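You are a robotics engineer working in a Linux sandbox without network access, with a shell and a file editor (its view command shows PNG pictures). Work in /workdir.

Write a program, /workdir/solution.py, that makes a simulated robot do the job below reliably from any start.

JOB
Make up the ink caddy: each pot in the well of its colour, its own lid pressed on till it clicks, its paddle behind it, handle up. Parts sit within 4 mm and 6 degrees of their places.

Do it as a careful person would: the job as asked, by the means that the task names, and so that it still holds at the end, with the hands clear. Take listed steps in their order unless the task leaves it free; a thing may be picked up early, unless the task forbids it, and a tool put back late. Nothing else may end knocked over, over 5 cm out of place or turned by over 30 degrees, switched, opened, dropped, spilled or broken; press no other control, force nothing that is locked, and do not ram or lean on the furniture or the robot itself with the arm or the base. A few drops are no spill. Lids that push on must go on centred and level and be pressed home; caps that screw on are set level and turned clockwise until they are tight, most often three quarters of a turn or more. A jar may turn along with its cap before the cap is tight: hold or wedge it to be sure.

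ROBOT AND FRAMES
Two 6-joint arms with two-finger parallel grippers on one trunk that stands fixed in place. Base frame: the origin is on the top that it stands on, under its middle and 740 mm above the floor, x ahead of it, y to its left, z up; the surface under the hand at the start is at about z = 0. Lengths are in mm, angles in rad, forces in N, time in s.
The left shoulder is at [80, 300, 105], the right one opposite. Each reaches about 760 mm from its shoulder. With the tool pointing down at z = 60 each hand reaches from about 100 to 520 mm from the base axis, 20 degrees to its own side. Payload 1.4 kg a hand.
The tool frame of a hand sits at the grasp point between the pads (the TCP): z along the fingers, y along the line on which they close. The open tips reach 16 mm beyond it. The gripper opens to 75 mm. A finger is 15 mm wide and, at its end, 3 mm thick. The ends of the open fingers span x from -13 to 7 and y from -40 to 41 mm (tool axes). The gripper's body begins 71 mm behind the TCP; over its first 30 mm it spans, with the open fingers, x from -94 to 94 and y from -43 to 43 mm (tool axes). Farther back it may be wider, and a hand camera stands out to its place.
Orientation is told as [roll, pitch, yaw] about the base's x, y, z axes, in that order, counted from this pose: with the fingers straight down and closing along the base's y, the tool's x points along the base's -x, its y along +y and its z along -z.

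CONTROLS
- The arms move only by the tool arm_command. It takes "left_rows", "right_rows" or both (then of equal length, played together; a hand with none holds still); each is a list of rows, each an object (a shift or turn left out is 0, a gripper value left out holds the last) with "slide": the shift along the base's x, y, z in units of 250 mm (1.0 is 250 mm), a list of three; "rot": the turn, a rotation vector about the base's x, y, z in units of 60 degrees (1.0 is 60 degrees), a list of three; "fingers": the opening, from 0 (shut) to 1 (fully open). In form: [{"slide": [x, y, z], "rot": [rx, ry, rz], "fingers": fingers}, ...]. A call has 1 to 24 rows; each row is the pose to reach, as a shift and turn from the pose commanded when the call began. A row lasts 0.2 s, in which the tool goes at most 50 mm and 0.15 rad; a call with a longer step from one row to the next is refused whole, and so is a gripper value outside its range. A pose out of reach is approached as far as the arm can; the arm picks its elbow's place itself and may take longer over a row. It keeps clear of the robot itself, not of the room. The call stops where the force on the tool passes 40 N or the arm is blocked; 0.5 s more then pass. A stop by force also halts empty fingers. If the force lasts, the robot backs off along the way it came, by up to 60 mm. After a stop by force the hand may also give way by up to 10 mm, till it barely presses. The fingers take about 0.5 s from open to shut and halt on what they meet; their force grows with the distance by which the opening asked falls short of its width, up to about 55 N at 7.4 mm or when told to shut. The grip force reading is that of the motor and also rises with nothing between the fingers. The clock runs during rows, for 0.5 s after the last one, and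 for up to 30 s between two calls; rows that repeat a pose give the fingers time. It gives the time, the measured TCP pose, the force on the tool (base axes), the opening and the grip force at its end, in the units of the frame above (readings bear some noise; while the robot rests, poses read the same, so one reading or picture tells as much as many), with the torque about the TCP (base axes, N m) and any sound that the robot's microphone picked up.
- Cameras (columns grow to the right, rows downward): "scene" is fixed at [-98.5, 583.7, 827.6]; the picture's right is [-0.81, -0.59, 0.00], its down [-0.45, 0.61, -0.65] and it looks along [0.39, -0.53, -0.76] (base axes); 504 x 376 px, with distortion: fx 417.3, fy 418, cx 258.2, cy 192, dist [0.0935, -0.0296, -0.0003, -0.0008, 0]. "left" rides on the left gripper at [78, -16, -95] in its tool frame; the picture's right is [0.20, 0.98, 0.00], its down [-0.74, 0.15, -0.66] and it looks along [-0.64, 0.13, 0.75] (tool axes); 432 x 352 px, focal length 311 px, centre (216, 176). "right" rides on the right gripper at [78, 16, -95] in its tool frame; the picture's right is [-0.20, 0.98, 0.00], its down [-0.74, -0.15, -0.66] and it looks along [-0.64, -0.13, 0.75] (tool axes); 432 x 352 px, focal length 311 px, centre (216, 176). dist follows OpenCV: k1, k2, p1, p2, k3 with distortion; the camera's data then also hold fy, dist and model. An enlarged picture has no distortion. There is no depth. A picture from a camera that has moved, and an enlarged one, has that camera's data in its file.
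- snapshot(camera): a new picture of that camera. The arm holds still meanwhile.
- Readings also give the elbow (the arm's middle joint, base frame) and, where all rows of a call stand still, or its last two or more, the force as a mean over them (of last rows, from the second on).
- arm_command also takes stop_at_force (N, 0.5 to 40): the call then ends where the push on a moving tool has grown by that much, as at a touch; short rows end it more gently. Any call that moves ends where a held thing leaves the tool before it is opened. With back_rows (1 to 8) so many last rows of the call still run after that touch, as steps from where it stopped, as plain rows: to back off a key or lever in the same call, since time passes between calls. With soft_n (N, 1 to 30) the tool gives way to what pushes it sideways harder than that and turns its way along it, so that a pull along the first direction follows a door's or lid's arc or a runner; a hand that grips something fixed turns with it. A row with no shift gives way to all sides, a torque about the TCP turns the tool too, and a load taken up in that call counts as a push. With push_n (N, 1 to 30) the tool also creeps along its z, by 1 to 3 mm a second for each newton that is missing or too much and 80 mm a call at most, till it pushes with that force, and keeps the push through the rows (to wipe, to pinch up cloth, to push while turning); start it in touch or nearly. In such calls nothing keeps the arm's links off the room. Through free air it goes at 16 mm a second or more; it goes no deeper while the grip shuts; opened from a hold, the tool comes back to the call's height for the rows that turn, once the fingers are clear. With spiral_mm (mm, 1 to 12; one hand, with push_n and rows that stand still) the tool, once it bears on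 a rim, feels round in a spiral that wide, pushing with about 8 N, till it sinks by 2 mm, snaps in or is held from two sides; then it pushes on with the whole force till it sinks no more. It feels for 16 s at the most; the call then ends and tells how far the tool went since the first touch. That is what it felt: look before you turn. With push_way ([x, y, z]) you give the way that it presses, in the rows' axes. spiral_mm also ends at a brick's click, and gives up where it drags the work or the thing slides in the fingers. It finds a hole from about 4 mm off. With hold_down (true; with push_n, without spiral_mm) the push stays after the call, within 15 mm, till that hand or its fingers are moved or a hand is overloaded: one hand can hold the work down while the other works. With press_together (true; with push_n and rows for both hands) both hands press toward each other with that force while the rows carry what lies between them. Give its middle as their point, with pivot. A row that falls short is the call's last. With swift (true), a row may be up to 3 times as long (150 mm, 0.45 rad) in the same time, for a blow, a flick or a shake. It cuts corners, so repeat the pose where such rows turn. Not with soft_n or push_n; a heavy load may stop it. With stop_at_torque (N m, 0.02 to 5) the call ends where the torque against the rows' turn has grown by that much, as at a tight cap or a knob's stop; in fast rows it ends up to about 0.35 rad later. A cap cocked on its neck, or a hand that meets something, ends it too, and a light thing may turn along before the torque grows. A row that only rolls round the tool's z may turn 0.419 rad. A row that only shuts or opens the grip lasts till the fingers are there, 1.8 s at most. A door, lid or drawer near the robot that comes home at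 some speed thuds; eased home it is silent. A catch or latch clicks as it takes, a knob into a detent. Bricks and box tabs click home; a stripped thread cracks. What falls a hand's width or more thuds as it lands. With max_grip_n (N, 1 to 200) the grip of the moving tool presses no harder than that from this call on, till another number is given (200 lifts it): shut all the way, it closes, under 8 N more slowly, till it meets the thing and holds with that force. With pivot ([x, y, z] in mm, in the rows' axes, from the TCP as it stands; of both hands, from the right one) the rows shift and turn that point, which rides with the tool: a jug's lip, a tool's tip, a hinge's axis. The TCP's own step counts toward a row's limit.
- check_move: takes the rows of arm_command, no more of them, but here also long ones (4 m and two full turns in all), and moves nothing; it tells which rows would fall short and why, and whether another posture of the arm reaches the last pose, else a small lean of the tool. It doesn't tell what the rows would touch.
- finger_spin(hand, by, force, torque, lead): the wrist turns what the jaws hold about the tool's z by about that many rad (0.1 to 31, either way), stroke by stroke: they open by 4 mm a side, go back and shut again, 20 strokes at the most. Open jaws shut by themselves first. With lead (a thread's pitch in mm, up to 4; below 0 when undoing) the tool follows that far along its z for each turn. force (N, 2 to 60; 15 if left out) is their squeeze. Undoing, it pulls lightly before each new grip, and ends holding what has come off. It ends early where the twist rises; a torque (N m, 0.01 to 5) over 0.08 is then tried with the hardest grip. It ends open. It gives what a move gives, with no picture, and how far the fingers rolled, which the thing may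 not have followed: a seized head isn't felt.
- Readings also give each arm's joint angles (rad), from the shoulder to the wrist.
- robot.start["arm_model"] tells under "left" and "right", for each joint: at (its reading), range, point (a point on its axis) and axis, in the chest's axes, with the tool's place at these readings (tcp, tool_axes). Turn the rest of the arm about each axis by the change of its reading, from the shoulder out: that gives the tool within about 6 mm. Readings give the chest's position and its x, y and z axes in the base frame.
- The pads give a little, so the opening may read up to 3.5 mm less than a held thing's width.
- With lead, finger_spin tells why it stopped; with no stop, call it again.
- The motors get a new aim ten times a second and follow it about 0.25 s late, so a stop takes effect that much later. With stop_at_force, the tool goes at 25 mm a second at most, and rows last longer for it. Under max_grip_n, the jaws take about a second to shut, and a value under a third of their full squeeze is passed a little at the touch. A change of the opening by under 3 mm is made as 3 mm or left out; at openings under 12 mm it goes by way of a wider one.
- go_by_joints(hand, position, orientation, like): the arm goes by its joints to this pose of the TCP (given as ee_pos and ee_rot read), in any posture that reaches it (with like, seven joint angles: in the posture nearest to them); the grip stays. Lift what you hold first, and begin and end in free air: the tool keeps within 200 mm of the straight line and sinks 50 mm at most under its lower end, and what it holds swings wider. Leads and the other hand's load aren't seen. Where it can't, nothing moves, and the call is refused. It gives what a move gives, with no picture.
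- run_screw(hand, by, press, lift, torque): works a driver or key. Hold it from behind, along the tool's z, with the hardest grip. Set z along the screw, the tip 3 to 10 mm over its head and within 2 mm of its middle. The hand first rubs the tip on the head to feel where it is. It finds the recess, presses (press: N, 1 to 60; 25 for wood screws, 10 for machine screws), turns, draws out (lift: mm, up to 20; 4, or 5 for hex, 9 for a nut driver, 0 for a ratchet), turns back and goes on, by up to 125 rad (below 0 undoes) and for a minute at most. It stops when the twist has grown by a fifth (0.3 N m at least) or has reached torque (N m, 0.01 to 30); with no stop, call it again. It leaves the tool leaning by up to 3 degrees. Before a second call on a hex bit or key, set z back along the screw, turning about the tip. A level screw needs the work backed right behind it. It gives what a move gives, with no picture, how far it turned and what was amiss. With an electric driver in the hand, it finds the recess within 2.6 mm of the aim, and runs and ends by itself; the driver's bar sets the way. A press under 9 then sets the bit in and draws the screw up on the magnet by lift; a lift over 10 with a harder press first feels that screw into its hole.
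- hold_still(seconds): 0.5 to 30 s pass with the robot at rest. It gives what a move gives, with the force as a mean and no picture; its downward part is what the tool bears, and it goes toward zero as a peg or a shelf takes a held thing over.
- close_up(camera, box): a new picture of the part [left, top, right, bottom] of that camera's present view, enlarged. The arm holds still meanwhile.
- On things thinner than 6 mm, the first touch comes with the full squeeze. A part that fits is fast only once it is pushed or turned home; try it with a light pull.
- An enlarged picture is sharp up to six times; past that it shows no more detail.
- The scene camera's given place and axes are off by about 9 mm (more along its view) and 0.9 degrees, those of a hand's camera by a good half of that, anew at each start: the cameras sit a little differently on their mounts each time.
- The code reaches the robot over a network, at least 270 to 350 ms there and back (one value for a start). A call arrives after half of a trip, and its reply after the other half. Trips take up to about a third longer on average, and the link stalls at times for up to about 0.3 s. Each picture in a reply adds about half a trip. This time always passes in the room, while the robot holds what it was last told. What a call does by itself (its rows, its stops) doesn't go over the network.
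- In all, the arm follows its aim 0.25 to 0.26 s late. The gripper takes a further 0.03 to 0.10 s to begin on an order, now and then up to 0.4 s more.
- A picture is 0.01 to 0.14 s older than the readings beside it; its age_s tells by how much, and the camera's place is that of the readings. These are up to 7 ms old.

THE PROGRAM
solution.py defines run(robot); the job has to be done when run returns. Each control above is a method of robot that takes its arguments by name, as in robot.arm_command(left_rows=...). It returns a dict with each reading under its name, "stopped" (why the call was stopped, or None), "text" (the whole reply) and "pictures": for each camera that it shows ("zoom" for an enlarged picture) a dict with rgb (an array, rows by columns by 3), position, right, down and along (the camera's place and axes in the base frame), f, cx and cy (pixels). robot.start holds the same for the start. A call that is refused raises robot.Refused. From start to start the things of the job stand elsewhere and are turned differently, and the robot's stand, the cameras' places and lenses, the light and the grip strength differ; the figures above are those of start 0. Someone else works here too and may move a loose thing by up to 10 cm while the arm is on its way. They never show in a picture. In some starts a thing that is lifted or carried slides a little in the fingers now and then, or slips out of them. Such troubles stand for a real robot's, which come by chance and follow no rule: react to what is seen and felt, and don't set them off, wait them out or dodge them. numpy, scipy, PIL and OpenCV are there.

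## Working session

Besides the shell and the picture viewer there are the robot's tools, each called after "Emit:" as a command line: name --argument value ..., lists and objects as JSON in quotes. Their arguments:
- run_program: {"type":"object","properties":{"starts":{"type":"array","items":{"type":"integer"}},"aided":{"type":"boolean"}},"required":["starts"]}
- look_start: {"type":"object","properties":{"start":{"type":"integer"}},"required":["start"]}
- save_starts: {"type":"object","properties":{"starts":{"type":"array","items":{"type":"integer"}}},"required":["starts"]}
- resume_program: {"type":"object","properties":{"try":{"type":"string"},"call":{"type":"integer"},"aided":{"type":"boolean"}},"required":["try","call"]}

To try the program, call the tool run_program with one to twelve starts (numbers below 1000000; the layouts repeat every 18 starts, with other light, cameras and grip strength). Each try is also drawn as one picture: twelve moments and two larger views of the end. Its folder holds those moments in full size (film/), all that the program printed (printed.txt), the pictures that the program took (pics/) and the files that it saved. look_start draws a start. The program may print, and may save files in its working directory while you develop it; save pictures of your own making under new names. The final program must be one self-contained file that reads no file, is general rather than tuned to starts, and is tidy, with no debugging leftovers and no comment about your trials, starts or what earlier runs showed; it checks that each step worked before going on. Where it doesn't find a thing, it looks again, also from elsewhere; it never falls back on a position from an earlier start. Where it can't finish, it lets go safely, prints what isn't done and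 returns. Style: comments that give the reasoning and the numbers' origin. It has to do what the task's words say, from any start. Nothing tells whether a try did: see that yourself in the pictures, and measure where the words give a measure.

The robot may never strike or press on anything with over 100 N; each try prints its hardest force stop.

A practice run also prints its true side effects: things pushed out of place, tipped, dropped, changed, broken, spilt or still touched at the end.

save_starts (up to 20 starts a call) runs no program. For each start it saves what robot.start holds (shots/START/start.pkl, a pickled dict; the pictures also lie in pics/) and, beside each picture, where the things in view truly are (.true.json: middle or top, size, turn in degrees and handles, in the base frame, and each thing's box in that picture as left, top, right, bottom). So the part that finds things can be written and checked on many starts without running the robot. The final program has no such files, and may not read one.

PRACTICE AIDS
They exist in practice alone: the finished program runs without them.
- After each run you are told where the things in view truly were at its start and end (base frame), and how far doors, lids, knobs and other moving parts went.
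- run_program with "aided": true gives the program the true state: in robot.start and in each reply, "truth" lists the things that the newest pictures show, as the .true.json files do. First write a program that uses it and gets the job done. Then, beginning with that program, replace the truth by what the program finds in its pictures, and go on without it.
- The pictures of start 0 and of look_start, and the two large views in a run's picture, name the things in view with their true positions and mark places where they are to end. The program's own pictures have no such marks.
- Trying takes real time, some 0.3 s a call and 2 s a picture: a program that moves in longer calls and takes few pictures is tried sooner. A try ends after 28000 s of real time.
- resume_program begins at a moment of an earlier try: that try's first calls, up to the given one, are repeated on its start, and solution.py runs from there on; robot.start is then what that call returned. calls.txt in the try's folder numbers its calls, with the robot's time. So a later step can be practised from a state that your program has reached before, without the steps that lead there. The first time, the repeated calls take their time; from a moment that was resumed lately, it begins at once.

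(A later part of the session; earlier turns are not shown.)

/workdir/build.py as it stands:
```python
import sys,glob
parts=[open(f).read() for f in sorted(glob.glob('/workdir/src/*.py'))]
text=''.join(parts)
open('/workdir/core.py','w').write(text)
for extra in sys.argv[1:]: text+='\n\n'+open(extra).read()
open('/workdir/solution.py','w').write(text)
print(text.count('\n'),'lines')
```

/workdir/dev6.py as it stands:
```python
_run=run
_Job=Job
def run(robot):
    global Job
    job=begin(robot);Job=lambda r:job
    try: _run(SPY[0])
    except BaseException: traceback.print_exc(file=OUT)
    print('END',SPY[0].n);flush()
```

```bash
cd /workdir && cat src/d_arm.py src/a_geom.py
```

```text
# ---------------------------------------------------------------- the arms

JOINTS = [0, 1, 3, 4, 5, 6]   # the third of the seven readings belongs to no joint
# By how many rad each joint trails its command while it slides, as measured on the arm.
LAG = np.array([0.005, 0.013, 0.011, 0.006, 0.007, 0.008])
# A joint at rest sticks until its command is about twice that far off, so small steps don't take.
# Swung back by this much and brought in afresh, the tool lands within about half a millimetre.
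SWING = np.array([0.012, -0.03, 0.0, 0.0, 0.022, 0.02])
# The hand's weight bends the joints unseen, by so many rad for each mm of its lever about them.
SAG = rad([0, 0.22, 0.58, 1.23, 0.34, 0]) / 200
# Slices of a finger as its camera sees it, from the tip back: tool z, least and greatest tool x,
# thickness, and by how much its inner face stands back from the pad's.
FINGER = np.array([(16, -6, 7, 3, 0), (-12, -26, 8, 7, 0.7), (-47, -55, 9, 17, 2), (-71, -94, 10, 24, 3.5)])
FULL_OPENING = 75.0


def hand_points(opening):
    """Points under the gripper's body and all over the fingers, in the tool's frame.

    A finger is a wedge whose base, 68 mm behind its tip, stands out as far ahead as the body does.
    """
    points = list(itertools.product((-94, -80, -65, 34, 54, 74, 94), np.linspace(-43, 43, 7), [-71]))
    points += itertools.product((-94, 94), (-43, 0, 43), [-110])
    for z in (16, 10, 3, -5, -14, -23, -32, -41, -50, -60, -71):
        low, high, thickness = (np.interp(-z, (-16, 50), ends) for ends in ((-7, -97), (7, 13), (3, 18)))
        points += [(x, side * (opening / 2 + y), z) for side in (-1, 1) for y in (0, thickness)
                   for x in np.linspace(low, high, 2 + int((high - low) / 12))]
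    return np.array(points, float)


OPEN_HAND = hand_points(68)
# The mast at the origin, as heights and its radius there, with 12 mm for the readings' error.
MAST = (50, 65, 110, 130), (62, 48, 48, 32)


def hand_bodies(opening):
    """Convex pieces that cover what the hand's camera sees of the hand, with 1.5 mm to spare."""
    bodies = [np.array(list(itertools.product((-94, 15), (-62, 62), (-69, -100))), float)]
    for side, slices in itertools.product((-1, 1), zip(FINGER, FINGER[1:])):
        bodies.append(np.array([(x, side * (opening / 2 + y), z + 1.5) for z, low, high, thick, inner in slices
                                for x in (low - 1.5, high + 1) for y in (inner - 0.6, thick + 1.5)]))
    return bodies


def finger_edges(opening):
    """The sharp outer edges of both pads: their ends and their slanting sides."""
    parts, grey = [], contrast("finger", "wood")
    for side in (-1, 1):
        y, inward = side * opening / 2, (0, side, 0)
        parts += [line((7, y + 0.8 * side, 16), (7, y + 2.2 * side, 16), -UP, 3, grey),
                  line((4, y, 16), (-4, y, 16), inward, 6, grey),
                  line((-7.1, y, 14), (-31.8, y, -20), inward, 12, grey)]
    return join(parts)


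class Arm:
    """An arm with its camera. A posture is six joint readings.

    `pose` is where the tool truly is. Calibration finds what that takes: the `offsets` of the
    readings and the `stance` of the whole arm, and with them `mount`, the camera's pose on the
    tool, and its colour `cast`. `aim` is the posture last asked for, `command` the pose that the
    robot is believed to hold as its command, and `way` the sense in which each joint last moved.
    """

    def __init__(self, robot, side):
        self.robot, self.side, self.load, self.clicked = robot, side, None, False
        model, chest = robot.start["arm_model"][side], np.array(robot.start["chest position"])
        self.rest, self.limits, self.pivots, self.axes = (
            np.array(model[key], float)[JOINTS] for key in ("at", "range", "point", "axis"))
        self.pivots += chest
        self.axes /= norm(self.axes, axis=1, keepdims=True)
        self.rest_pose = from_axes(model["tcp"] + chest, model["tool_axes"])
        self.foot, self.outward = self.pivots[0] * (1, 1, 0), np.sign(self.pivots[0, 1])
        self.posture, self.way, self.opening = self.rest, np.zeros(6), FULL_OPENING
        self.forget()
        self.read(robot.start)
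        self.resync()

    def told_pose(self, reply):
        turn = Rotation.from_euler("xyz", reply[f"{self.side}_ee_rot"]).as_rotvec()
        return frame(reply[f"{self.side}_ee_pos"], turn) @ frame(turn=(0, np.pi, 0))

    def forget(self):
        """Drops all calibration: the readings and the camera count as they are given."""
        picture = self.robot.start["pictures"][self.side]
        camera = from_axes(picture["position"], [picture[axis] for axis in ("right", "down", "along")])
        self.mount, self.cast = inv(self.told_pose(self.robot.start)) @ camera, 1.0
        self.offsets, self.stance = np.zeros(6), np.eye(4)
        self.pose = self.true_pose(self.posture)

    def chain(self, angles):
        """The tool's pose at these joint angles, and how it moves with each joint."""
        turn, shift, pivots, axes = np.eye(3), np.zeros(3), [], []
        for pivot, axis, angle in zip(self.pivots, self.axes, angles - self.rest):
            pivots.append(turn @ pivot + shift)
            axes.append(turn @ axis)
            turn = turn @ cv2.Rodrigues(axis * angle)[0]
            shift = pivots[-1] - turn @ pivot
        pose = frame(shift)
        pose[:3, :3] = turn
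        pose = pose @ self.rest_pose
        return pose, np.vstack([np.cross(axes, pose[:3, 3] - pivots).T, np.transpose(axes)])

    def forward(self, angles):
        return self.chain(angles)[0]

    def sag(self, angles):
        """What the joints give under the hand, whose weight sits 100 mm behind the TCP."""
        pose, slope = self.chain(angles)
        return -SAG * (slope[2] + np.cross(slope[3:].T, -100 * pose[:3, 2])[:, 2])

    def true_pose(self, posture):
        angles = posture + self.offsets
        return self.stance @ self.forward(angles + self.sag(angles))

    def inverse(self, pose, angles):
        """The joint angles for a pose by Newton's method from a guess; None if there are none."""
        for _ in range(25):
            now, slope = self.chain(angles)
            miss = np.r_[pose[:3, 3] - now[:3, 3], cv2.Rodrigues(pose[:3, :3] @ now[:3, :3].T)[0][:, 0]]
            if norm(miss[:3]) < 0.01 and norm(miss[3:]) < 1e-4:
                return angles
            step = np.linalg.lstsq(slope, miss, rcond=None)[0]
            angles = np.clip(angles + step / max(1, np.abs(step).max() / 0.5), *self.limits.T)
        return None

    def solve(self, pose, near=None, spare=0.04):
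        """The posture that truly gives a pose, with `spare` rad left to each joint, or None."""
        if near is None:
            near = self.rest - bearing(pose[:3, 3] - self.base) * np.array([1, 0, 0, 0, 0, 0])
        angles = self.inverse(inv(self.stance) @ pose, near + self.offsets)
        if angles is None:
            return None
        posture = angles - self.sag(angles) - self.offsets
        return posture if self.leeway(posture) >= spare else None

    def leeway(self, posture):
        """How far a posture stays from the arm's limits, in rad or in units of 300 mm."""
        # The robot keeps the wrist 110 mm from the arm's own foot, and a low camera up to 95 mm.
        camera, wrist = apply(self.forward(posture), [(78, 0, -95), (0, 0, -100)]) - self.foot
        x, y, z = apply(self.true_pose(posture), OPEN_HAND).T
        gap = min(norm(wrist[:2]) - 110, norm(camera[:2]) - np.interp(camera[2], (125, 215), (95, 0)),
                  (np.hypot(x, y) - np.interp(z, *MAST)).min())
        # Under 0.6 rad the elbow is nearly straight, and the arm is hard to steer.
        return min(*(posture - self.limits[:, 0]), *(self.limits[:, 1] - posture), posture[2] - 0.6, gap / 300)

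    def eased(self, pose):
        """The pose, leaning more or turned toward the arm's line if it takes that to reach it; or None."""
        place, steps = pose[:3, 3], rad(np.arange(5, 31, 5))
        off = wrap(self.heading_to(place) - yaw_of(pose))
        poses = [pose] + [pose @ frame(turn=(0, -more, 0)) for more in steps if not self.load]
        poses += [upright(place, np.sign(off) * more) @ shifted(pose, -place) for more in steps if more < abs(off)]
        return next((pose for pose in poses if self.solve(pose) is not None), None)

    def heading_to(self, place):
        return bearing(place - self.base)

    def reach(self, pose):
        return norm((pose[:3, 3] - self.base)[:2])

    @property
    def base(self):
        return apply(self.stance, self.foot)

    @property
    def aimed_pose(self):
        return self.true_pose(self.aim)

    def read(self, reply):
        """Takes a reply's readings. The tool's pose is told more finely than the joints."""
        angles = np.array(reply[f"{self.side}_joint angles"])[JOINTS]
        finer = self.inverse(self.told_pose(reply), angles)
        self.posture = angles if finer is None else finer
        self.pose = self.true_pose(self.posture)
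        self.width = reply[f"{self.side}_gripper_width"]

    def send(self, commands, **options):
        """Plays commanded poses, a row each, and gives the last reply."""
        for first in range(0, len(commands), 24):
            part = commands[first:first + 24]
            rows = [{"slide": ((pose[:3, 3] - self.command[:3, 3]) / 250).tolist(),
                     "rot": (turn_of(pose @ inv(self.command)) / rad(60)).tolist(),
                     "fingers": self.opening / FULL_OPENING} for pose in part]
            reply = self.robot.arm_command(**{f"{self.side}_rows": rows}, **options)
            self.read(reply)
            self.command = part[-1]
            self.clicked |= any(word in str(reply.get("heard")) for word in ("snap", "click"))
            if reply["stopped"]:
                # The robot has chosen its own command, near to where the tool is.
                self.way = np.zeros(6)
                self.resync()
                break
        if self.load and self.width < self.load.width - 7:
            thing, self.load = self.load, None
            thing.put(upright((*thing.pose[:2, 3], thing.floor), yaw_of(thing.pose)))
            raise Slip(f"the {thing} has slipped out of the {self.side} hand")
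        return reply

    def resync(self):
        self.aim, self.command = self.posture, self.forward(self.posture + LAG * self.way)

    def play(self, postures, **options):
        """Goes through postures, commanding each joint ahead by what it will trail."""
        commands = [self.command]
        for posture in postures:
            self.way = np.where(np.abs(posture - self.aim) > 5e-4, np.sign(posture - self.aim), self.way)
            self.aim = posture
            ahead = np.clip(posture + LAG * self.way, *(self.limits + (0.005, -0.005)).T)
            # A row may be 50 mm and 0.15 rad long.
            commands += between(commands[-1], self.forward(ahead), 44)
        return self.send(commands[1:], **options)

    def postures(self, poses, spare):
        """The postures along a way of poses, or None if one is out of reach."""
        chain = [self.aim]
        for pose in poses:
            chain.append(self.solve(pose, chain[-1], spare))
            if chain[-1] is None:
                return None
        return chain[1:]

    def glide(self, corners, step, **options):
        """Goes straight from pose to pose by `step` mm a row."""
        legs = zip([self.aimed_pose] + corners, corners)
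        postures = self.postures([pose for leg in legs for pose in between(*leg, step) + [leg[1]]], -0.1)
        if postures is None:
            raise Trouble(f"the {self.side} arm can't reach {corners[-1][:3, 3].round()}")
        return self.play(postures, **options)

    def move(self, corners, step=22.0, allowed=7.0):
        """Glides through free air, and makes up for it if the tool ends well off its goal."""
        *_, last, goal = self.aimed_pose, *corners
        for allowed in (allowed, allowed, 2 * allowed):
            reply = self.glide(corners, step)
            if reply["stopped"]:
                break
            if norm(self.pose[:3, 3] - goal[:3, 3]) < allowed:
                return
            # In free air the force reads up to about 4 N; with 10 the hand has met something.
            if norm(reply[f"{self.side}_wrist_force"]) > 10:
                self.glide([last], step)
                break
            self.resync()
            corners = [goal]
        raise Trouble(f"the {self.side} hand was held up on its way to {goal[:3, 3].round()}")

    def settle(self, goal, point, tolerance):
        """Brings a point (tool frame) to its place at the goal pose, from 12 mm above.

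        The joints then stand as they do in a steady descent, which can follow without a jerk.
        """
        posture, above = self.solve(goal, self.aim, -0.1), self.solve(shifted(goal, 12 * UP), self.aim, -0.1)
        if posture is None or above is None:
            raise Trouble(f"the {self.side} arm can't reach {goal[:3, 3].round()}")
        swing = np.where(SWING, SWING, above - posture)
        for _ in range(5):
            self.play([posture + share * swing for share in (1, 1, 0.75, 0.5, 0.3, 0.15, 0, 0)])
            miss = apply(self.pose, point) - apply(goal, point)
            # A large miss is an error of the believed command; half of a small one is chance.
            trust = 1.0 if norm(miss) > 2.5 else 0.5
            self.command = self.forward(posture + LAG * self.way + trust * (self.posture - posture))
            if norm(miss * (1, 1, 0.3)) < tolerance:
                break

    def grip(self, opening, squeeze=200):
        self.opening = opening
        return self.send([self.command] * 3, max_grip_n=squeeze)

    def picture(self, points=None):
        """A new picture; with points, enlarged round them up to three times."""
        if points is None:
            return self.robot.snapshot(camera=self.side)["pictures"][self.side]
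        whole = View(self.robot.start["pictures"][self.side], self.pose @ self.mount)
        size, pixels = np.array(whole.open.shape[::-1]), whole.pixels(points)
        half = size / 2 * np.clip((np.ptp(pixels, axis=0) / size).max(), 1 / 3, 1)
        middle = np.clip((pixels.min(0) + pixels.max(0)) / 2, half, size - half)
        box = np.r_[middle - half, middle + half].round().astype(int).tolist()
        return self.robot.close_up(camera=self.side, box=box)["pictures"]["zoom"]

    def view(self, picture, pose=None):
        """The picture as a view from the tool's pose, without the pixels of the hand itself."""
        pose = self.pose if pose is None else pose
        return View(picture, pose @ self.mount, self.cast).screened(
            [apply(pose, body) for body in hand_bodies(self.width)])

    def find_fingers(self, pictures):
        """Corrects the camera's place on the tool by where its pictures show the open pads."""
        edges = finger_edges(self.width)
        sources = [Source(View(picture, self.mount), lambda eye: edges) for picture in pictures]
        fits = [Fit(sources, frame(guess), [8, 8, 8] + [0.005] * 3, 14)
                for guess in itertools.product((-7, 0, 7), repeat=3)]
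        best = max(fits, key=lambda fit: fit.count)
        if best.share < 0.6:
            raise Trouble(f"the {self.side} camera doesn't show its fingers clearly")
        self.mount = shifted(self.mount, -best.pose[:3, 3])

    def calibrate(self, sightings, caddy, mount):
        """Finds the errors of the arm and of the given mount that let all sightings agree.

        A sighting is a posture, the caddy's pose as the camera saw it, and that pose's doubt.
        Gives the caddy's pose and each sighting's miss, in standard deviations.
        """
        def adopt(x):
            # The first joint's offset can't be told from the caddy's place, so it stays 0. The
            # shoulder and the elbow always read about 0.4 degrees high.
            self.offsets = np.r_[0, x[:2] - 0.007, x[2:5]]
            self.mount, self.stance = frame(turn=x[5:8]) @ mount, frame(x[8] * UP)
            self.pose = self.true_pose(self.posture)
            return upright((*(caddy[:2, 3] + x[9:11]), 0), yaw_of(caddy) + x[11])

        def misses(x):
            back = inv(adopt(x))
            gaps = [back @ self.true_pose(posture) @ self.mount @ seen for posture, seen, _ in sightings]
            return np.array([white @ np.r_[gap[:3, 3], turn_of(gap)]
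                             for gap, white in zip(gaps, whiteners)])

        # The play of the joints leaves about 0.7 mm and 0.2 degrees unexplained.
        noise = np.diag(np.square([0.7] * 3 + [0.0035] * 3))
        whiteners = [inv(np.linalg.cholesky(doubt + noise)) for _, _, doubt in sightings]
        spread = np.array([0.005] * 2 + [0.05] * 3 + [0.01] * 3 + [2, 100, 100, 1])
        found = least_squares(lambda x: np.r_[misses(x).ravel(), x / spread], np.zeros(12),
                              x_scale=spread, loss="soft_l1", f_scale=2).x
        rest = np.sqrt(np.mean(misses(found) ** 2, axis=1))
        return adopt(found), rest
import collections
import copy
import itertools

import cv2
import numpy as np
from scipy.ndimage import gaussian_filter1d, maximum_filter
from scipy.optimize import least_squares
from scipy.spatial.transform import Rotation

inv, norm, rad = np.linalg.inv, np.linalg.norm, np.radians
UP = np.array([0.0, 0.0, 1.0])


class Trouble(Exception):
    """A step has not worked."""


class Slip(Trouble):
    """A load has left the fingers."""


# ---------------------------------------------------------------- poses (4 x 4 matrices, mm)

def frame(place=(0, 0, 0), turn=(0, 0, 0)):
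    """The pose at a place, turned by a rotation vector."""
    pose = np.eye(4)
    pose[:3, :3] = cv2.Rodrigues(np.array(turn, float))[0]
    pose[:3, 3] = place
    return pose


def from_axes(place, axes):
    """The pose at a place whose x, y and z axes are the given (rounded) rows."""
    return frame(place, Rotation.from_matrix(np.array(axes, float).T).as_rotvec())


def upright(place, yaw=0.0):
    return frame(place, (0, 0, yaw))


def tool_pose(place, heading, lean):
    """The tool pointing down, then leaning its tips toward a heading; its camera trails."""
    return upright(place, heading) @ frame(turn=(0, np.pi - lean, 0))


def shifted(pose, shift):
    return frame(shift) @ pose


def apply(pose, points):
    return np.asarray(points, float) @ pose[:3, :3].T + pose[:3, 3]


def turn_of(pose):
    return Rotation.from_matrix(pose[:3, :3]).as_rotvec()


def yaw_of(pose):
    """The turn about the vertical, told by the y axis, which stays level in tool and things."""
    return np.arctan2(-pose[0, 1], pose[1, 1])


def tilt_of(pose):
    return np.arccos(np.clip(pose[2, 2], -1, 1))


def lean_of(tool):
    return np.arctan2(tool[:3, 2] @ level(yaw_of(tool)), -tool[2, 2])


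def bearing(vector):
    return np.arctan2(vector[1], vector[0])


def level(angle):
    """The level unit vectors at these bearings."""
    return np.stack([np.cos(angle), np.sin(angle), np.zeros_like(angle)], axis=-1)


def wrap(angle, period=2 * np.pi):
    return (angle + period / 2) % period - period / 2


def ramp(value, low, high):
    return np.clip((value - low) / (high - low), 0, 1)


def partway(start, goal, share):
    shift, turn = goal[:3, 3] - start[:3, 3], turn_of(goal @ inv(start))
    return frame(start[:3, 3] + share * shift, share * turn) @ shifted(start, -start[:3, 3])


def between(start, goal, step):
    """Poses on the straight way after start up to goal, `step` mm or step / 300 rad apart."""
    length = max(norm(goal[:3, 3] - start[:3, 3]), 300 * norm(turn_of(goal @ inv(start))))
    count = int(length / step) + 1
    return [partway(start, goal, k / count) for k in range(1, count + 1)]
```

```bash
cd /workdir && cat src/b_things.py src/c_view.py
```

```text
# ---------------------------------------------------------------- colours

COLOURS = ("blue", "yellow", "red", "white", "black")   # as the caddy's labels run
# How the paints look to the hand cameras, as red, green and blue from 0 to 1.
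TINT = {"blue": (0.10, 0.22, 0.60), "yellow": (0.78, 0.58, 0.09), "red": (0.62, 0.12, 0.12),
        "white": (0.65, 0.65, 0.63), "black": (0.09, 0.09, 0.09), "wood": (0.45, 0.28, 0.14),
        "finger": (0.2, 0.2, 0.2)}
# What is left of a colour where its brightness can't be relied on.
HUE = dict(zip(COLOURS, ("blue", "yellow", "red", "grey", "grey")))
ANY, DARKER = np.zeros(3), -np.ones(3) / np.sqrt(3)


def contrast(inner, outer):
    """The way in which the colour changes across an edge from one paint into another."""
    inner, outer = np.array(TINT[inner]), np.array(TINT[outer])
    change = (inner - outer) / (inner + outer + 0.1)
    return change / (norm(change) + 1e-9)


def likeness(rgb, colour, usual):
    """How like a colour each pixel is, from 0 to 1; `usual` is the picture's middling brightness.

    Log ratios of the channels hardly change with shade. In red over blue the boards and the table
    have 0.33 to 0.5, the caddy 0.6 or more, white paint under 0.2, and black paint, which mirrors
    the wood, up to 0.45.
    """
    red, green, blue = np.log(rgb + 0.03).transpose(2, 0, 1)
    brightness = green - np.log(usual + 0.03)
    if colour == "blue":
        return ramp(blue - red, 0.2, 0.5) * ramp(blue - green, 0.1, 0.3)
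    if colour == "red":
        return ramp(red - green, 0.4, 0.7) * ramp(green - blue, 0.5, 0.3)
    if colour == "yellow":
        return ramp(green - blue, 0.65, 0.9) * ramp(red - green, 0.55, 0.4)
    if colour in ("black", "deep black"):
        # Black paint lies about 1 under the usual brightness, and wood in the hand's shadow 0.5.
        limit = -0.4 if colour == "black" else -0.65
        return ramp(np.abs(red - blue), 0.6, 0.42) * ramp(brightness, limit, limit - 0.25)
    if colour == "white":
        return ramp(np.abs(red - blue), 0.3, 0.2) * ramp(brightness, -0.5, -0.2)
    return ramp(np.abs(red - blue), 0.52, 0.38)   # any grey


# ---------------------------------------------------------------- edges
# Edges are four arrays with a row for each sample: its point, the direction along the edge, the
# direction into the thing, and the contrast to expect on going in.

def join(parts):
    return [np.vstack(column) for column in zip(*parts)]


def only(edges, kept):
    return [column[kept] for column in edges]


def line(start, end, inward, count, change=ANY):
    start, way = np.array(start, float), np.subtract(end, start)
    points = start + np.outer((np.arange(count) + 0.5) / count, way)
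    return [points] + [np.tile(v, (count, 1)) for v in (way / norm(way), inward, change)]


def hoop(radius, centre, keep=None, change=ANY, inward=None):
    """A level circle; `keep` picks samples by their outward directions."""
    out = level(np.arange(48) * np.pi / 24)
    out = out[keep(out)] if keep else out
    return [centre + radius * out, np.cross(UP, out), -out if inward is None else 0 * out + inward,
            np.tile(change, (len(out), 1))]


def lathe(profile, eye):
    """The outline of a convex turned body whose profile, (radius, height), runs upward."""
    def faces_eye(out, low, high):
        return (high[1] - low[1]) * (out @ eye - low[0]) > (high[0] - low[0]) * (eye[2] - low[1])

    parts = []
    for below, corner, above in zip(profile, profile[1:], profile[2:]):
        parts.append(hoop(corner[0], corner[1] * UP,
                          lambda out: faces_eye(out, below, corner) != faces_eye(out, corner, above)))
    for low, high in zip(profile, profile[1:]):
        if low[0] == high[0] < norm(eye[:2]):
            for out in level(bearing(eye) + np.arccos(low[0] / norm(eye[:2])) * np.array([-1, 1])):
                parts.append(line(low[0] * out + low[1] * UP, low[0] * out + high[1] * UP, -out,
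                                  int((high[1] - low[1]) / 4)))
    return join(parts)


def block(half, low, high, rounding, eye):
    """The outline of an upright box with rounded edges."""
    middle, core = (low + high) / 2 * UP, np.array([*half, (high - low) / 2]) - rounding
    parts = []
    for axis, along in enumerate(np.eye(3)):
        for signs in itertools.product((-1, 1), repeat=2):
            corner = np.insert(signs, axis, 0) * core
            sight = eye - middle - corner
            if np.count_nonzero(sight * corner > 0) == 1:
                out = np.cross(along, sight)
                out *= np.sign(out @ corner) / norm(out)
                centre, reach = middle + corner + rounding * out, 0.9 * core[axis] * along
                parts.append(line(centre - reach, centre + reach, -out, int(3.2 * core[axis] ** 0.5)))
    return join(parts)


def ring(radius, height, degrees=range(0, 360, 45)):
    return radius * level(rad(degrees)) + height * UP


# ---------------------------------------------------------------- the things of the job
# All sizes are in mm and were measured on enlarged pictures of the parts.

BOARD = 9.0     # the height of the boards on which the parts lie
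POCKET = 29.0   # how deep a paddle stands in its holder on the board


class Thing:
    """A thing whose frame sits in the middle of its foot. It rides on its carrier, if it has one.

    `solids` are its bulk: upright boxes as (middle y, half x, half y, corner radius, low, high).
    `probes` are groups of points that should show a colour (True) or not; x points at the camera.
    `floor` is the height at which it stands, `sunk` how much of it a well, holder or slot hides.
    The fingers take it across its `width` with their `tips` so high over its foot. `proof` is how
    well edges and colours must fit to tell it from all else: the plainer its shape, the better.
    `slant` is the tilt (rad) with which it still goes into its place.
    """

    turns = False   # whether its turn about its axis can be seen
    height = 0.0

    def __init__(self, colour):
        self.colour, self.carrier, self.local, self.floor, self.sunk = colour, None, None, BOARD, -1.0

    def __str__(self):
        return f"{self.colour} {type(self).__name__.lower()}"

    @property
    def pose(self):
        return self.carrier.pose @ self.local if self.carrier else self.local

    def put(self, pose, carrier=None):
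        self.carrier, self.local = carrier, inv(carrier.pose) @ pose if carrier else pose

    def edges(self, eye):
        edges = self.outline(eye)
        return only(edges, edges[0][:, 2] > self.sunk)

    def bodies(self, swell=0.0, storeys=2):
        """Points round each solid, in the thing's frame."""
        out = level(np.arange(0.5, 16) * np.pi / 8)
        return [np.vstack([np.sign(out) * (x - corner, y - corner, 0) + (corner + swell) * out
                           + (0, middle, z) for z in np.linspace(low - swell, high + swell, storeys)])
                for middle, x, y, corner, low, high in self.solids]

    def distance(self, points):
        """How far each point is from the thing; below 0 inside of it."""
        local, least = apply(inv(self.pose), points), np.inf
        for middle, x, y, corner, low, high in self.solids:
            out = np.abs(local - (0, middle, (low + high) / 2)) - (x, y, (high - low) / 2)
            out = np.c_[norm(np.maximum(out[:, :2] + corner, 0), axis=1) - corner, out[:, 2]]
            least = np.minimum(least, norm(np.maximum(out, 0), axis=1) + np.minimum(out.max(1), 0))
        return least


class Pot(Thing):
    solids = ((0, 22.5, 22.5, 22.5, 0, 40), (0, 20.5, 20.5, 20.5, 40, 52))
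    width, height, tips, proof, slant = 45.0, 52.0, 25.0, 0.35, 0.03

    def outline(self, eye):
        def near(out):
            return out @ eye > 22.5 + 0.25 * norm(eye[:2])

        body = lathe(((0, 0), (20.7, 0), (22.5, 1.8), (22.5, 39)), eye)
        neck = lathe(((20.5, 41), (20.5, 50.2), (18.7, 52), (0, 52)), eye)
        ink = contrast(self.colour, "white")
        parts = [body, neck]
        # The ink lies a little under the rim, which hides its near edge, and from the side all of it.
        if eye[2] - 52 > 0.55 * norm(eye[:2]):
            parts += [hoop(17.6, 52 * UP, lambda out: out @ eye > 17, ink),
                      hoop(17.6, 50.7 * UP, lambda out: out @ eye <= 17, ink)]
        if self.colour != "white":
            parts += [hoop(22.5, 21 * UP, near, ink, UP), hoop(22.5, 38.4 * UP, near, ink, -UP)]
        return join(parts)

    def probes(self):
        front, flanks = (-45, -15, 15, 45), (-95, 95)
        around = np.vstack([ring(29, 12, flanks), ring(29, 34, flanks), ring(28, 52, (150, 210))])
        return [(ring(12, 51), self.colour, True),
                (np.vstack([ring(22.5, 15, front), ring(20.5, 47, front)]), "white", True),
                (around, self.colour, False)]


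class Toppled(Thing):
    """A pot that lies on its side after a fall, with its mouth toward x."""

    solids = ((0, 26, 22.5, 2, 0, 45),)
    width, height, tips, proof, turns = 45.0, 45.0, 13.0, 0.25, True
    POT = frame((-26, 0, 22.5), (0, np.pi / 2, 0))   # the frame of the pot itself

    def __str__(self):
        return f"toppled {self.colour} pot"

    def outline(self, eye):
        points, along, inward, change = Pot(self.colour).outline(apply(inv(self.POT), eye))
        return [apply(self.POT, points), along @ self.POT[:3, :3].T, inward @ self.POT[:3, :3].T, change]

    def probes(self):
        def bands(*heights):
            return apply(self.POT, np.vstack([ring(22, z, (130, 160, 200, 230)) for z in heights]))

        flanks = np.array(list(itertools.product((-15, 0, 15), (-36, 36), [22.5])))
        return [(bands(8, 16), "white", True), (bands(44, 48), "white", True),
                (bands(24, 36), self.colour, True), (flanks, "white", False)]


class Lid(Thing):
    solids = ((0, 25, 25, 25, 0, 14),)
    width, height, tips, proof, slant = 50.0, 14.0, 3.0, 0.6, 0.012

    def outline(self, eye):
        return lathe(((0, 0), (25, 0), (25, 12.6), (23.6, 14), (0, 14)), eye)

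    def probes(self):
        return [(np.vstack([ring(8, 14), ring(20, 14)]), self.colour, True),
                (ring(31, 14, (90, 120, 150, 180, 210, 240, 270)), self.colour, False),
                (ring(31, 0, (-75, -45, -15, 15, 45, 75)), self.colour, False)]


class Paddle(Thing):
    """Its blade is the lower half, and wide along y. The handle's bulk allows for its leaning."""

    solids = ((0, 2, 10, 0.1, 0, 50), (0, 9, 6.8, 2.8, 50, 100))
    width, height, tips, proof, slant, turns = 13.6, 100.0, 56.0, 0.5, 0.04, True

    def outline(self, eye):
        paint = contrast(self.colour, "wood")
        blade, handle = block((2, 10), 0, 50, 0, eye), block((5, 6.8), 51, 100, 2.8, eye)
        if self.sunk < 0:
            # Over its slot, a dark blade is told from the dark of the slot by its hue alone.
            paint = paint - 0.9 * min(0, paint.mean())
            handle[3] = handle[3] + DARKER * (self.colour == "black")
        blade[3] = blade[3] + paint / norm(paint)
        # Where blade and handle meet, only the ends of the blade's shoulder stand out.
        _, y, z = blade[0].T
        bare = np.where(z < 50, (z > self.sunk + 3) | (self.sunk < 0), np.abs(y) > 7.3)
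        if self.sunk < 0:
            # In the hand the fingers flank the handle. Its top alone tells how the paddle has
            # swung, so that edge counts fourfold.
            top = (handle[0][:, 2] > 97) & (np.abs(handle[1][:, 1]) > 0.9)
            return join([only(blade, bare)] + [only(handle, top)] * 4)
        # The near lip of its holder or slot cuts across the blade.
        lip = np.array([3 * np.sign(eye[0]), 0, self.sunk + 0.1])
        return join([only(blade, bare), only(handle, handle[0][:, 2] > 54),
                     line(lip - (0, 8, 0), lip + (0, 8, 0), UP, 8, paint)])

    def painted(self, view, pose, height):
        """Whether the blade shows the same paint at a height as it does 20 mm farther up.

        Wood differs from each paint by a factor of 1.8 in some channel, shade on a blade by 1.2.
        """
        spots = np.array([[(-2, y, z) for y in range(-6, 7, 2)] for z in (height, height + 20)])
        lower, upper = np.median(view.sample(view.rgb, view.pixels(apply(pose, spots))), axis=1) + 0.03
        return np.abs(np.log(lower / upper)).max() < np.log(1.45)

    def probes(self):
        return [(np.vstack([ring(2, z, (-60, 60)) for z in (38, 46, 58, 66)]), self.colour, True),
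                (np.vstack([ring(2, z, (-60, 60)) for z in (74, 82, 90, 96)]), self.colour, True),
                (np.vstack([ring(16, z, (-90, 90)) for z in (45, 60, 75, 90)]), self.colour, False),
                (ring(8, 108, (140, 180, 220)), self.colour, False)]


class Caddy(Thing):
    """Its x runs along the wells from blue to black, its y from the labels to the slotted rail."""

    solids = ((0, 165, 63, 0.1, 0, 34), (51, 165, 12, 0.1, 34, 50))
    turns = True
    PITCH, DECK, RAIL, WELL_Y, SLOT_Y, LABEL_Y = 64.0, 34.0, 50.0, -15.0, 49.0, -51.85
    WELL, SLOT = 20.0, 36.0   # their depths

    def __init__(self, parts):
        super().__init__(None)
        self.parts, self.floor = parts, 0.0

    def __str__(self):
        return "caddy"

    def station(self, colour):
        return self.PITCH * (COLOURS.index(colour) - 2)

    def cargo(self):
        """By colour, the pot or lid that is uppermost in a well, with its place on the caddy."""
        return {part.colour: (part, (inv(self.pose) @ part.pose)[:3, 3]) for part in self.parts
                if part.carrier is self and not part.turns or isinstance(part.carrier, Pot)}

    def outline(self, eye):
        x_way, y_way = np.eye(3)[:2]
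        toward = np.sign(eye[1] - self.SLOT_Y)
        parts = [line((-165, -63, 34), (165, -63, 34), y_way, 30)]
        parts += [line((x, -63, 34), (x, 25, 34), -x * x_way / 165, 10) for x in (-165, 165)]
        parts += [line((-165, y, 50), (165, y, 50), y_way, 30) for y in (39, 63)]
        for colour in COLOURS:
            x, paint = self.station(colour), contrast(colour, "wood")
            parts.append(hoop(23.25, (x, self.WELL_Y, self.DECK), change=DARKER))
            for side in (-1, 1):
                y, end = self.LABEL_Y + 7.15 * side, x + 20.1 * side
                parts += [line((x - 18, y, 34.3), (x + 18, y, 34.3), -side * y_way, 10, paint),
                          line((end, -58, 34.3), (end, -46, 34.3), -side * x_way, 4, paint)]
                # A slot's mouth is chamfered: the dark begins at its top on the near side, and
                # at the chamfer's foot on the far side and at the ends.
                y, z = (3.75, 50) if side == toward else (3.0, 48.1)
                y, end = self.SLOT_Y + side * y, x + 11.1 * side
                parts += [line((x - 10, y, z), (x + 10, y, z), -side * y_way, 8, DARKER),
                          line((end, 48 - toward, 48.1), (end, 50 - toward, 48.1), -side * x_way, 3,
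                               DARKER)]
        return join(parts)

    def label(self, colour):
        return np.array([(self.station(colour) + x, self.LABEL_Y + y, self.DECK)
                         for x in (-13, 0, 13) for y in (-2, 2)])

    def probes(self):
        """Each well's colour shows on its label, or on the pot or lid, which may hide the label."""
        probes = {colour: (self.label(colour), HUE[colour], True) for colour in COLOURS}
        for colour, (part, place) in self.cargo().items():
            probes[colour] = (part.probes()[0][0] + place, colour, True)
        return list(probes.values())


# ---------------------------------------------------------------- pictures

class View:
    """A picture with its camera's pose, and a mask of the pixels that nothing screens."""

    def __init__(self, picture, camera, cast=1.0):
        self.rgb = cv2.GaussianBlur((picture["rgb"] / 255 / cast).astype(np.float32), (0, 0), 0.6)
        self.focal, self.centre = picture["f"], np.array([picture["cx"], picture["cy"]])
        self.camera, self.eye = camera, camera[:3, 3]
        self.open = np.ones(self.rgb.shape[:2], np.float32)
        self.likeness = {}

    def pixels(self, points):
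        local = (points - self.eye) @ self.camera[:3, :3]
        return self.focal * local[..., :2] / np.maximum(local[..., 2:], 5) + self.centre

    def screened(self, bodies):
        """This view without the pixels that these convex bodies cover."""
        view = copy.copy(self)
        view.open = self.open.copy()
        for body in bodies:
            if ((body - self.eye) @ self.camera[:3, 2]).max() > 5:
                corners = np.clip(self.pixels(body), -9000, 9000).astype(np.int32)
                cv2.fillConvexPoly(view.open, cv2.convexHull(corners), 0)
        return view

    @staticmethod
    def sample(image, pixels):
        """The image's values at an array (n, m, 2) of pixels; 0 outside of it."""
        at = (pixels - 0.5).astype(np.float32)
        return cv2.remap(image, at[..., 0], at[..., 1], cv2.INTER_LINEAR)

    def colours_at(self, points):
        """The colours of those points that are in sight."""
        pixels = self.pixels(points)[None]
        return self.sample(self.rgb, pixels)[self.sample(self.open, pixels) > 0.99]

    def shows(self, colour, points):
        """How far each group of points (an array n, m, 3) shows a colour, from 0 to 1."""
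        if colour not in self.likeness:
            usual = np.median(self.rgb[self.open >= self.open.max(), 1])
            self.likeness[colour] = likeness(self.rgb, colour, usual).astype(np.float32)
        pixels = self.pixels(points)
        like, seen = self.sample(self.likeness[colour], pixels), self.sample(self.open, pixels)
        # A point that is out of sight speaks neither for nor against it.
        return (seen * like + (1 - seen) * 0.5).mean(1)

    def resemblance(self, thing, places, yaws):
        """How well the colours fit the thing if it stands at each place, from 0 to 1."""
        forward, left = level(yaws)[:, None], level(yaws + np.pi / 2)[:, None]
        score = np.ones(len(places))
        for points, colour, present in thing.probes():
            x, y, z = points[points[:, 2] > thing.sunk].T[:, :, None]
            colour = "deep black" if colour == "black" and not present else colour
            shown = self.shows(colour, places[:, None] + x * forward + y * left + z * UP)
            score *= shown if present else 1 - shown
        return score

    def candidates(self, thing, height):
        """The poses on a level at which the colours fit the thing best, from a 4 mm grid."""
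        grid = np.stack(np.meshgrid(np.arange(60.0, 600, 4), np.arange(-660.0, 660, 4), [height]), -1)
        grid = grid[:, :, 0]
        found = []
        for yaw in rad(np.arange(0, 360, 6)) if isinstance(thing, (Caddy, Toppled)) else [None]:
            mark = thing.probes()[0 if yaw is None else 2][0].mean(0)
            inside = self.sample(self.open, self.pixels(grid + apply(upright(0, yaw or 0), mark))) > 0
            places = grid[inside]
            if len(places):
                yaws = bearing((self.eye - places).T) if yaw is None else np.full(len(places), yaw)
                score = np.zeros(inside.shape)
                score[inside] = self.resemblance(thing, places, yaws)
                peaks = ((score > 0.2) & (score == maximum_filter(score, 5)))[inside]
                found += zip(score[inside][peaks], places[peaks], yaws[peaks])
        found.sort(key=lambda candidate: -candidate[0])
        return [upright(place, yaw) for _, place, yaw in found[:4]]

    def measure(self, edges, pose, reach):
        """Seeks each sample of a thing's edges across its projected line, `reach` pixels each way.

        Gives the pixels found, the lines' normals, which samples are in sight, and how strong an
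        edge each has found, or 0.
        """
        points, along, inward, change = edges
        pixels = self.pixels(apply(pose, points))
        tangent = self.pixels(apply(pose, points + 0.1 * along)) - pixels
        tangent /= norm(tangent, axis=1, keepdims=True) + 1e-9
        normal = tangent[:, ::-1] * (1, -1)
        inside = self.pixels(apply(pose, points + 0.1 * inward)) - pixels
        normal *= np.sign((normal * inside).sum(1, keepdims=True))
        steps = np.arange(-reach - 2, reach + 2.01, 0.5)
        across = pixels[:, None] + steps[:, None] * normal[:, None]
        profile = np.mean([self.sample(self.rgb, across + k * tangent[:, None])
                           for k in (-1.5, -0.5, 0.5, 1.5)], axis=0)
        # The slope is taken relative to the brightness, so that it is the same in shade.
        slope = 2 * gaussian_filter1d(profile, 1.2, axis=1, order=1)
        slope /= profile.mean(1, keepdims=True) + 0.05
        strength = np.where(change.any(1)[:, None], np.einsum("nsk,nk->ns", slope, change),
                            norm(slope, axis=2))
        clear = self.sample(self.open, across) > 0.99
        clear = clear[:, :-8] & clear[:, 8:]
        nearness = 1 - 0.6 * (steps[4:-4] / (reach + 1)) ** 2
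        best = np.argmax(strength[:, 4:-4] * nearness * clear, axis=1) + 4
        before, peak, after = (strength[np.arange(len(best)), best + k] for k in (-1, 0, 1))
        vertex = np.clip((before - after) / np.minimum(before - 2 * peak + after, -1e-9) / 2, -1, 1)
        found = pixels + (steps[best] + vertex / 2)[:, None] * normal
        in_sight = clear[:, clear.shape[1] // 2]
        met = in_sight & (peak > 0.025) & (peak >= np.maximum(before, after))
        return found, normal, in_sight, peak * met


# What a fit goes by: a view, a function that gives edges for an eye, where on the fitted pose
# these edges sit, and by how many mm they may be off from there.
Source = collections.namedtuple("Source", "view edges at play", defaults=(0, 0))


class Fit:
    """A pose fitted to the edges of its sources, which are sought `reach` mm round a guess.

    `spread` tells how far the pose may lie from the guess: mm along and rad about its own axes.
    `share` is the part of the edge samples in sight that were met and `count` their number. In
    `strength` faint edges, as of shadows and highlights, count for less. `doubt` is the covariance
    that is left of the six freedoms.
    """

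    def __init__(self, sources, guess, spread, reach=4.0):
        shift, prior = np.zeros(6), np.diag(1 / np.square(spread))
        self.pose, self.doubt = guess, inv(prior)
        for stage, narrowing in enumerate((1, 1, 0.6, 0.4, 0.25, 0, 0)):
            if stage % 3 == 0:
                models = [edges(apply(inv(self.pose), view.eye) - at) for view, edges, at, _ in sources]
            found, soft, peaks, in_sight = [], [], [], 0
            for (view, _, at, play), (points, *ways) in zip(sources, models):
                points = points + at
                scale = view.focal / max(100, norm(view.eye - apply(self.pose, points.mean(0))))
                span = max(2, round((reach * narrowing + play) * scale))
                pixels, normal, seen, peak = view.measure([points, *ways], self.pose, span)
                met = peak > 0
                found.append((view, points[met], pixels[met], normal[met]))
                soft += [max(0.5, span / 4, play * scale)] * met.sum()
                peaks += list(peak[met])
                in_sight += seen.sum()

            def misses(change):
                pose = guess @ frame(change[:3], change[3:])
                return np.concatenate([((view.pixels(apply(pose, points)) - pixels) * normal).sum(1)
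                                       for view, points, pixels, normal in found])

            slope = np.array([misses(shift + 1e-4 * e) - misses(shift) for e in np.eye(6)]).T / 1e-4
            for _ in range(3):
                miss = misses(shift)
                # Cauchy weights. Neighbouring samples err alike, so four count as one.
                weight = 0.25 / (np.square(soft) + miss ** 2)
                self.doubt = inv(slope.T @ (slope * weight[:, None]) + prior)
                shift = shift - self.doubt @ (slope.T @ (weight * miss) + prior @ shift)
            self.pose = guess @ frame(shift[:3], shift[3:])
        self.count = int((np.abs(misses(shift)) < np.maximum(soft, 1.0)).sum())
        self.strength = np.minimum(peaks, 0.35) @ np.exp(-misses(shift) ** 2 / 2)
        self.share = self.count / max(1, in_sight)
        self.visible = in_sight / sum(len(edges[0]) for edges in models)
```

```bash
cd /workdir && cp -r src src_038 && python3 build.py dev_log.py dev6.py && cat summ.py
```

```text
1841 lines
import sys,re,glob
for run in sys.argv[1:]:
  for d in sorted(glob.glob('runs/'+run)):
    L=open(d+'/log.txt').read().split('\n');print('##',d[5:]);seg=[]
    for l in L:
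        if l.startswith('=='): seg.append([l])
        elif seg: seg[-1].append(l)
    last=None
    for s in seg:
        h=s[0].split();ins=[re.sub(r'\s+',' ',l.split('aim')[0][10:]) for l in s if l.startswith('  insert')]
        odd=[re.sub(r'the |\[.*?\]','',l)[:60] for l in s[1:] if l and not l.startswith((' ','hunt'))]+[l[:90] for l in s if 'stopped' in l and "'snap'" not in l or l.startswith('hunt') and 'missing []' not in l]
        line=f"{h[1]} {h[2]} {h[3]} {h[4][0]}{h[5]}{'*' if h[6]=='RELAY' else ''} s{sum(l.startswith('  miss') for l in s)} {' '.join(ins)} {'; '.join(dict.fromkeys(odd))}"
        key=re.sub(r'#\d+','',line)
        if key!=last: print(line[:230])
        last=key
```

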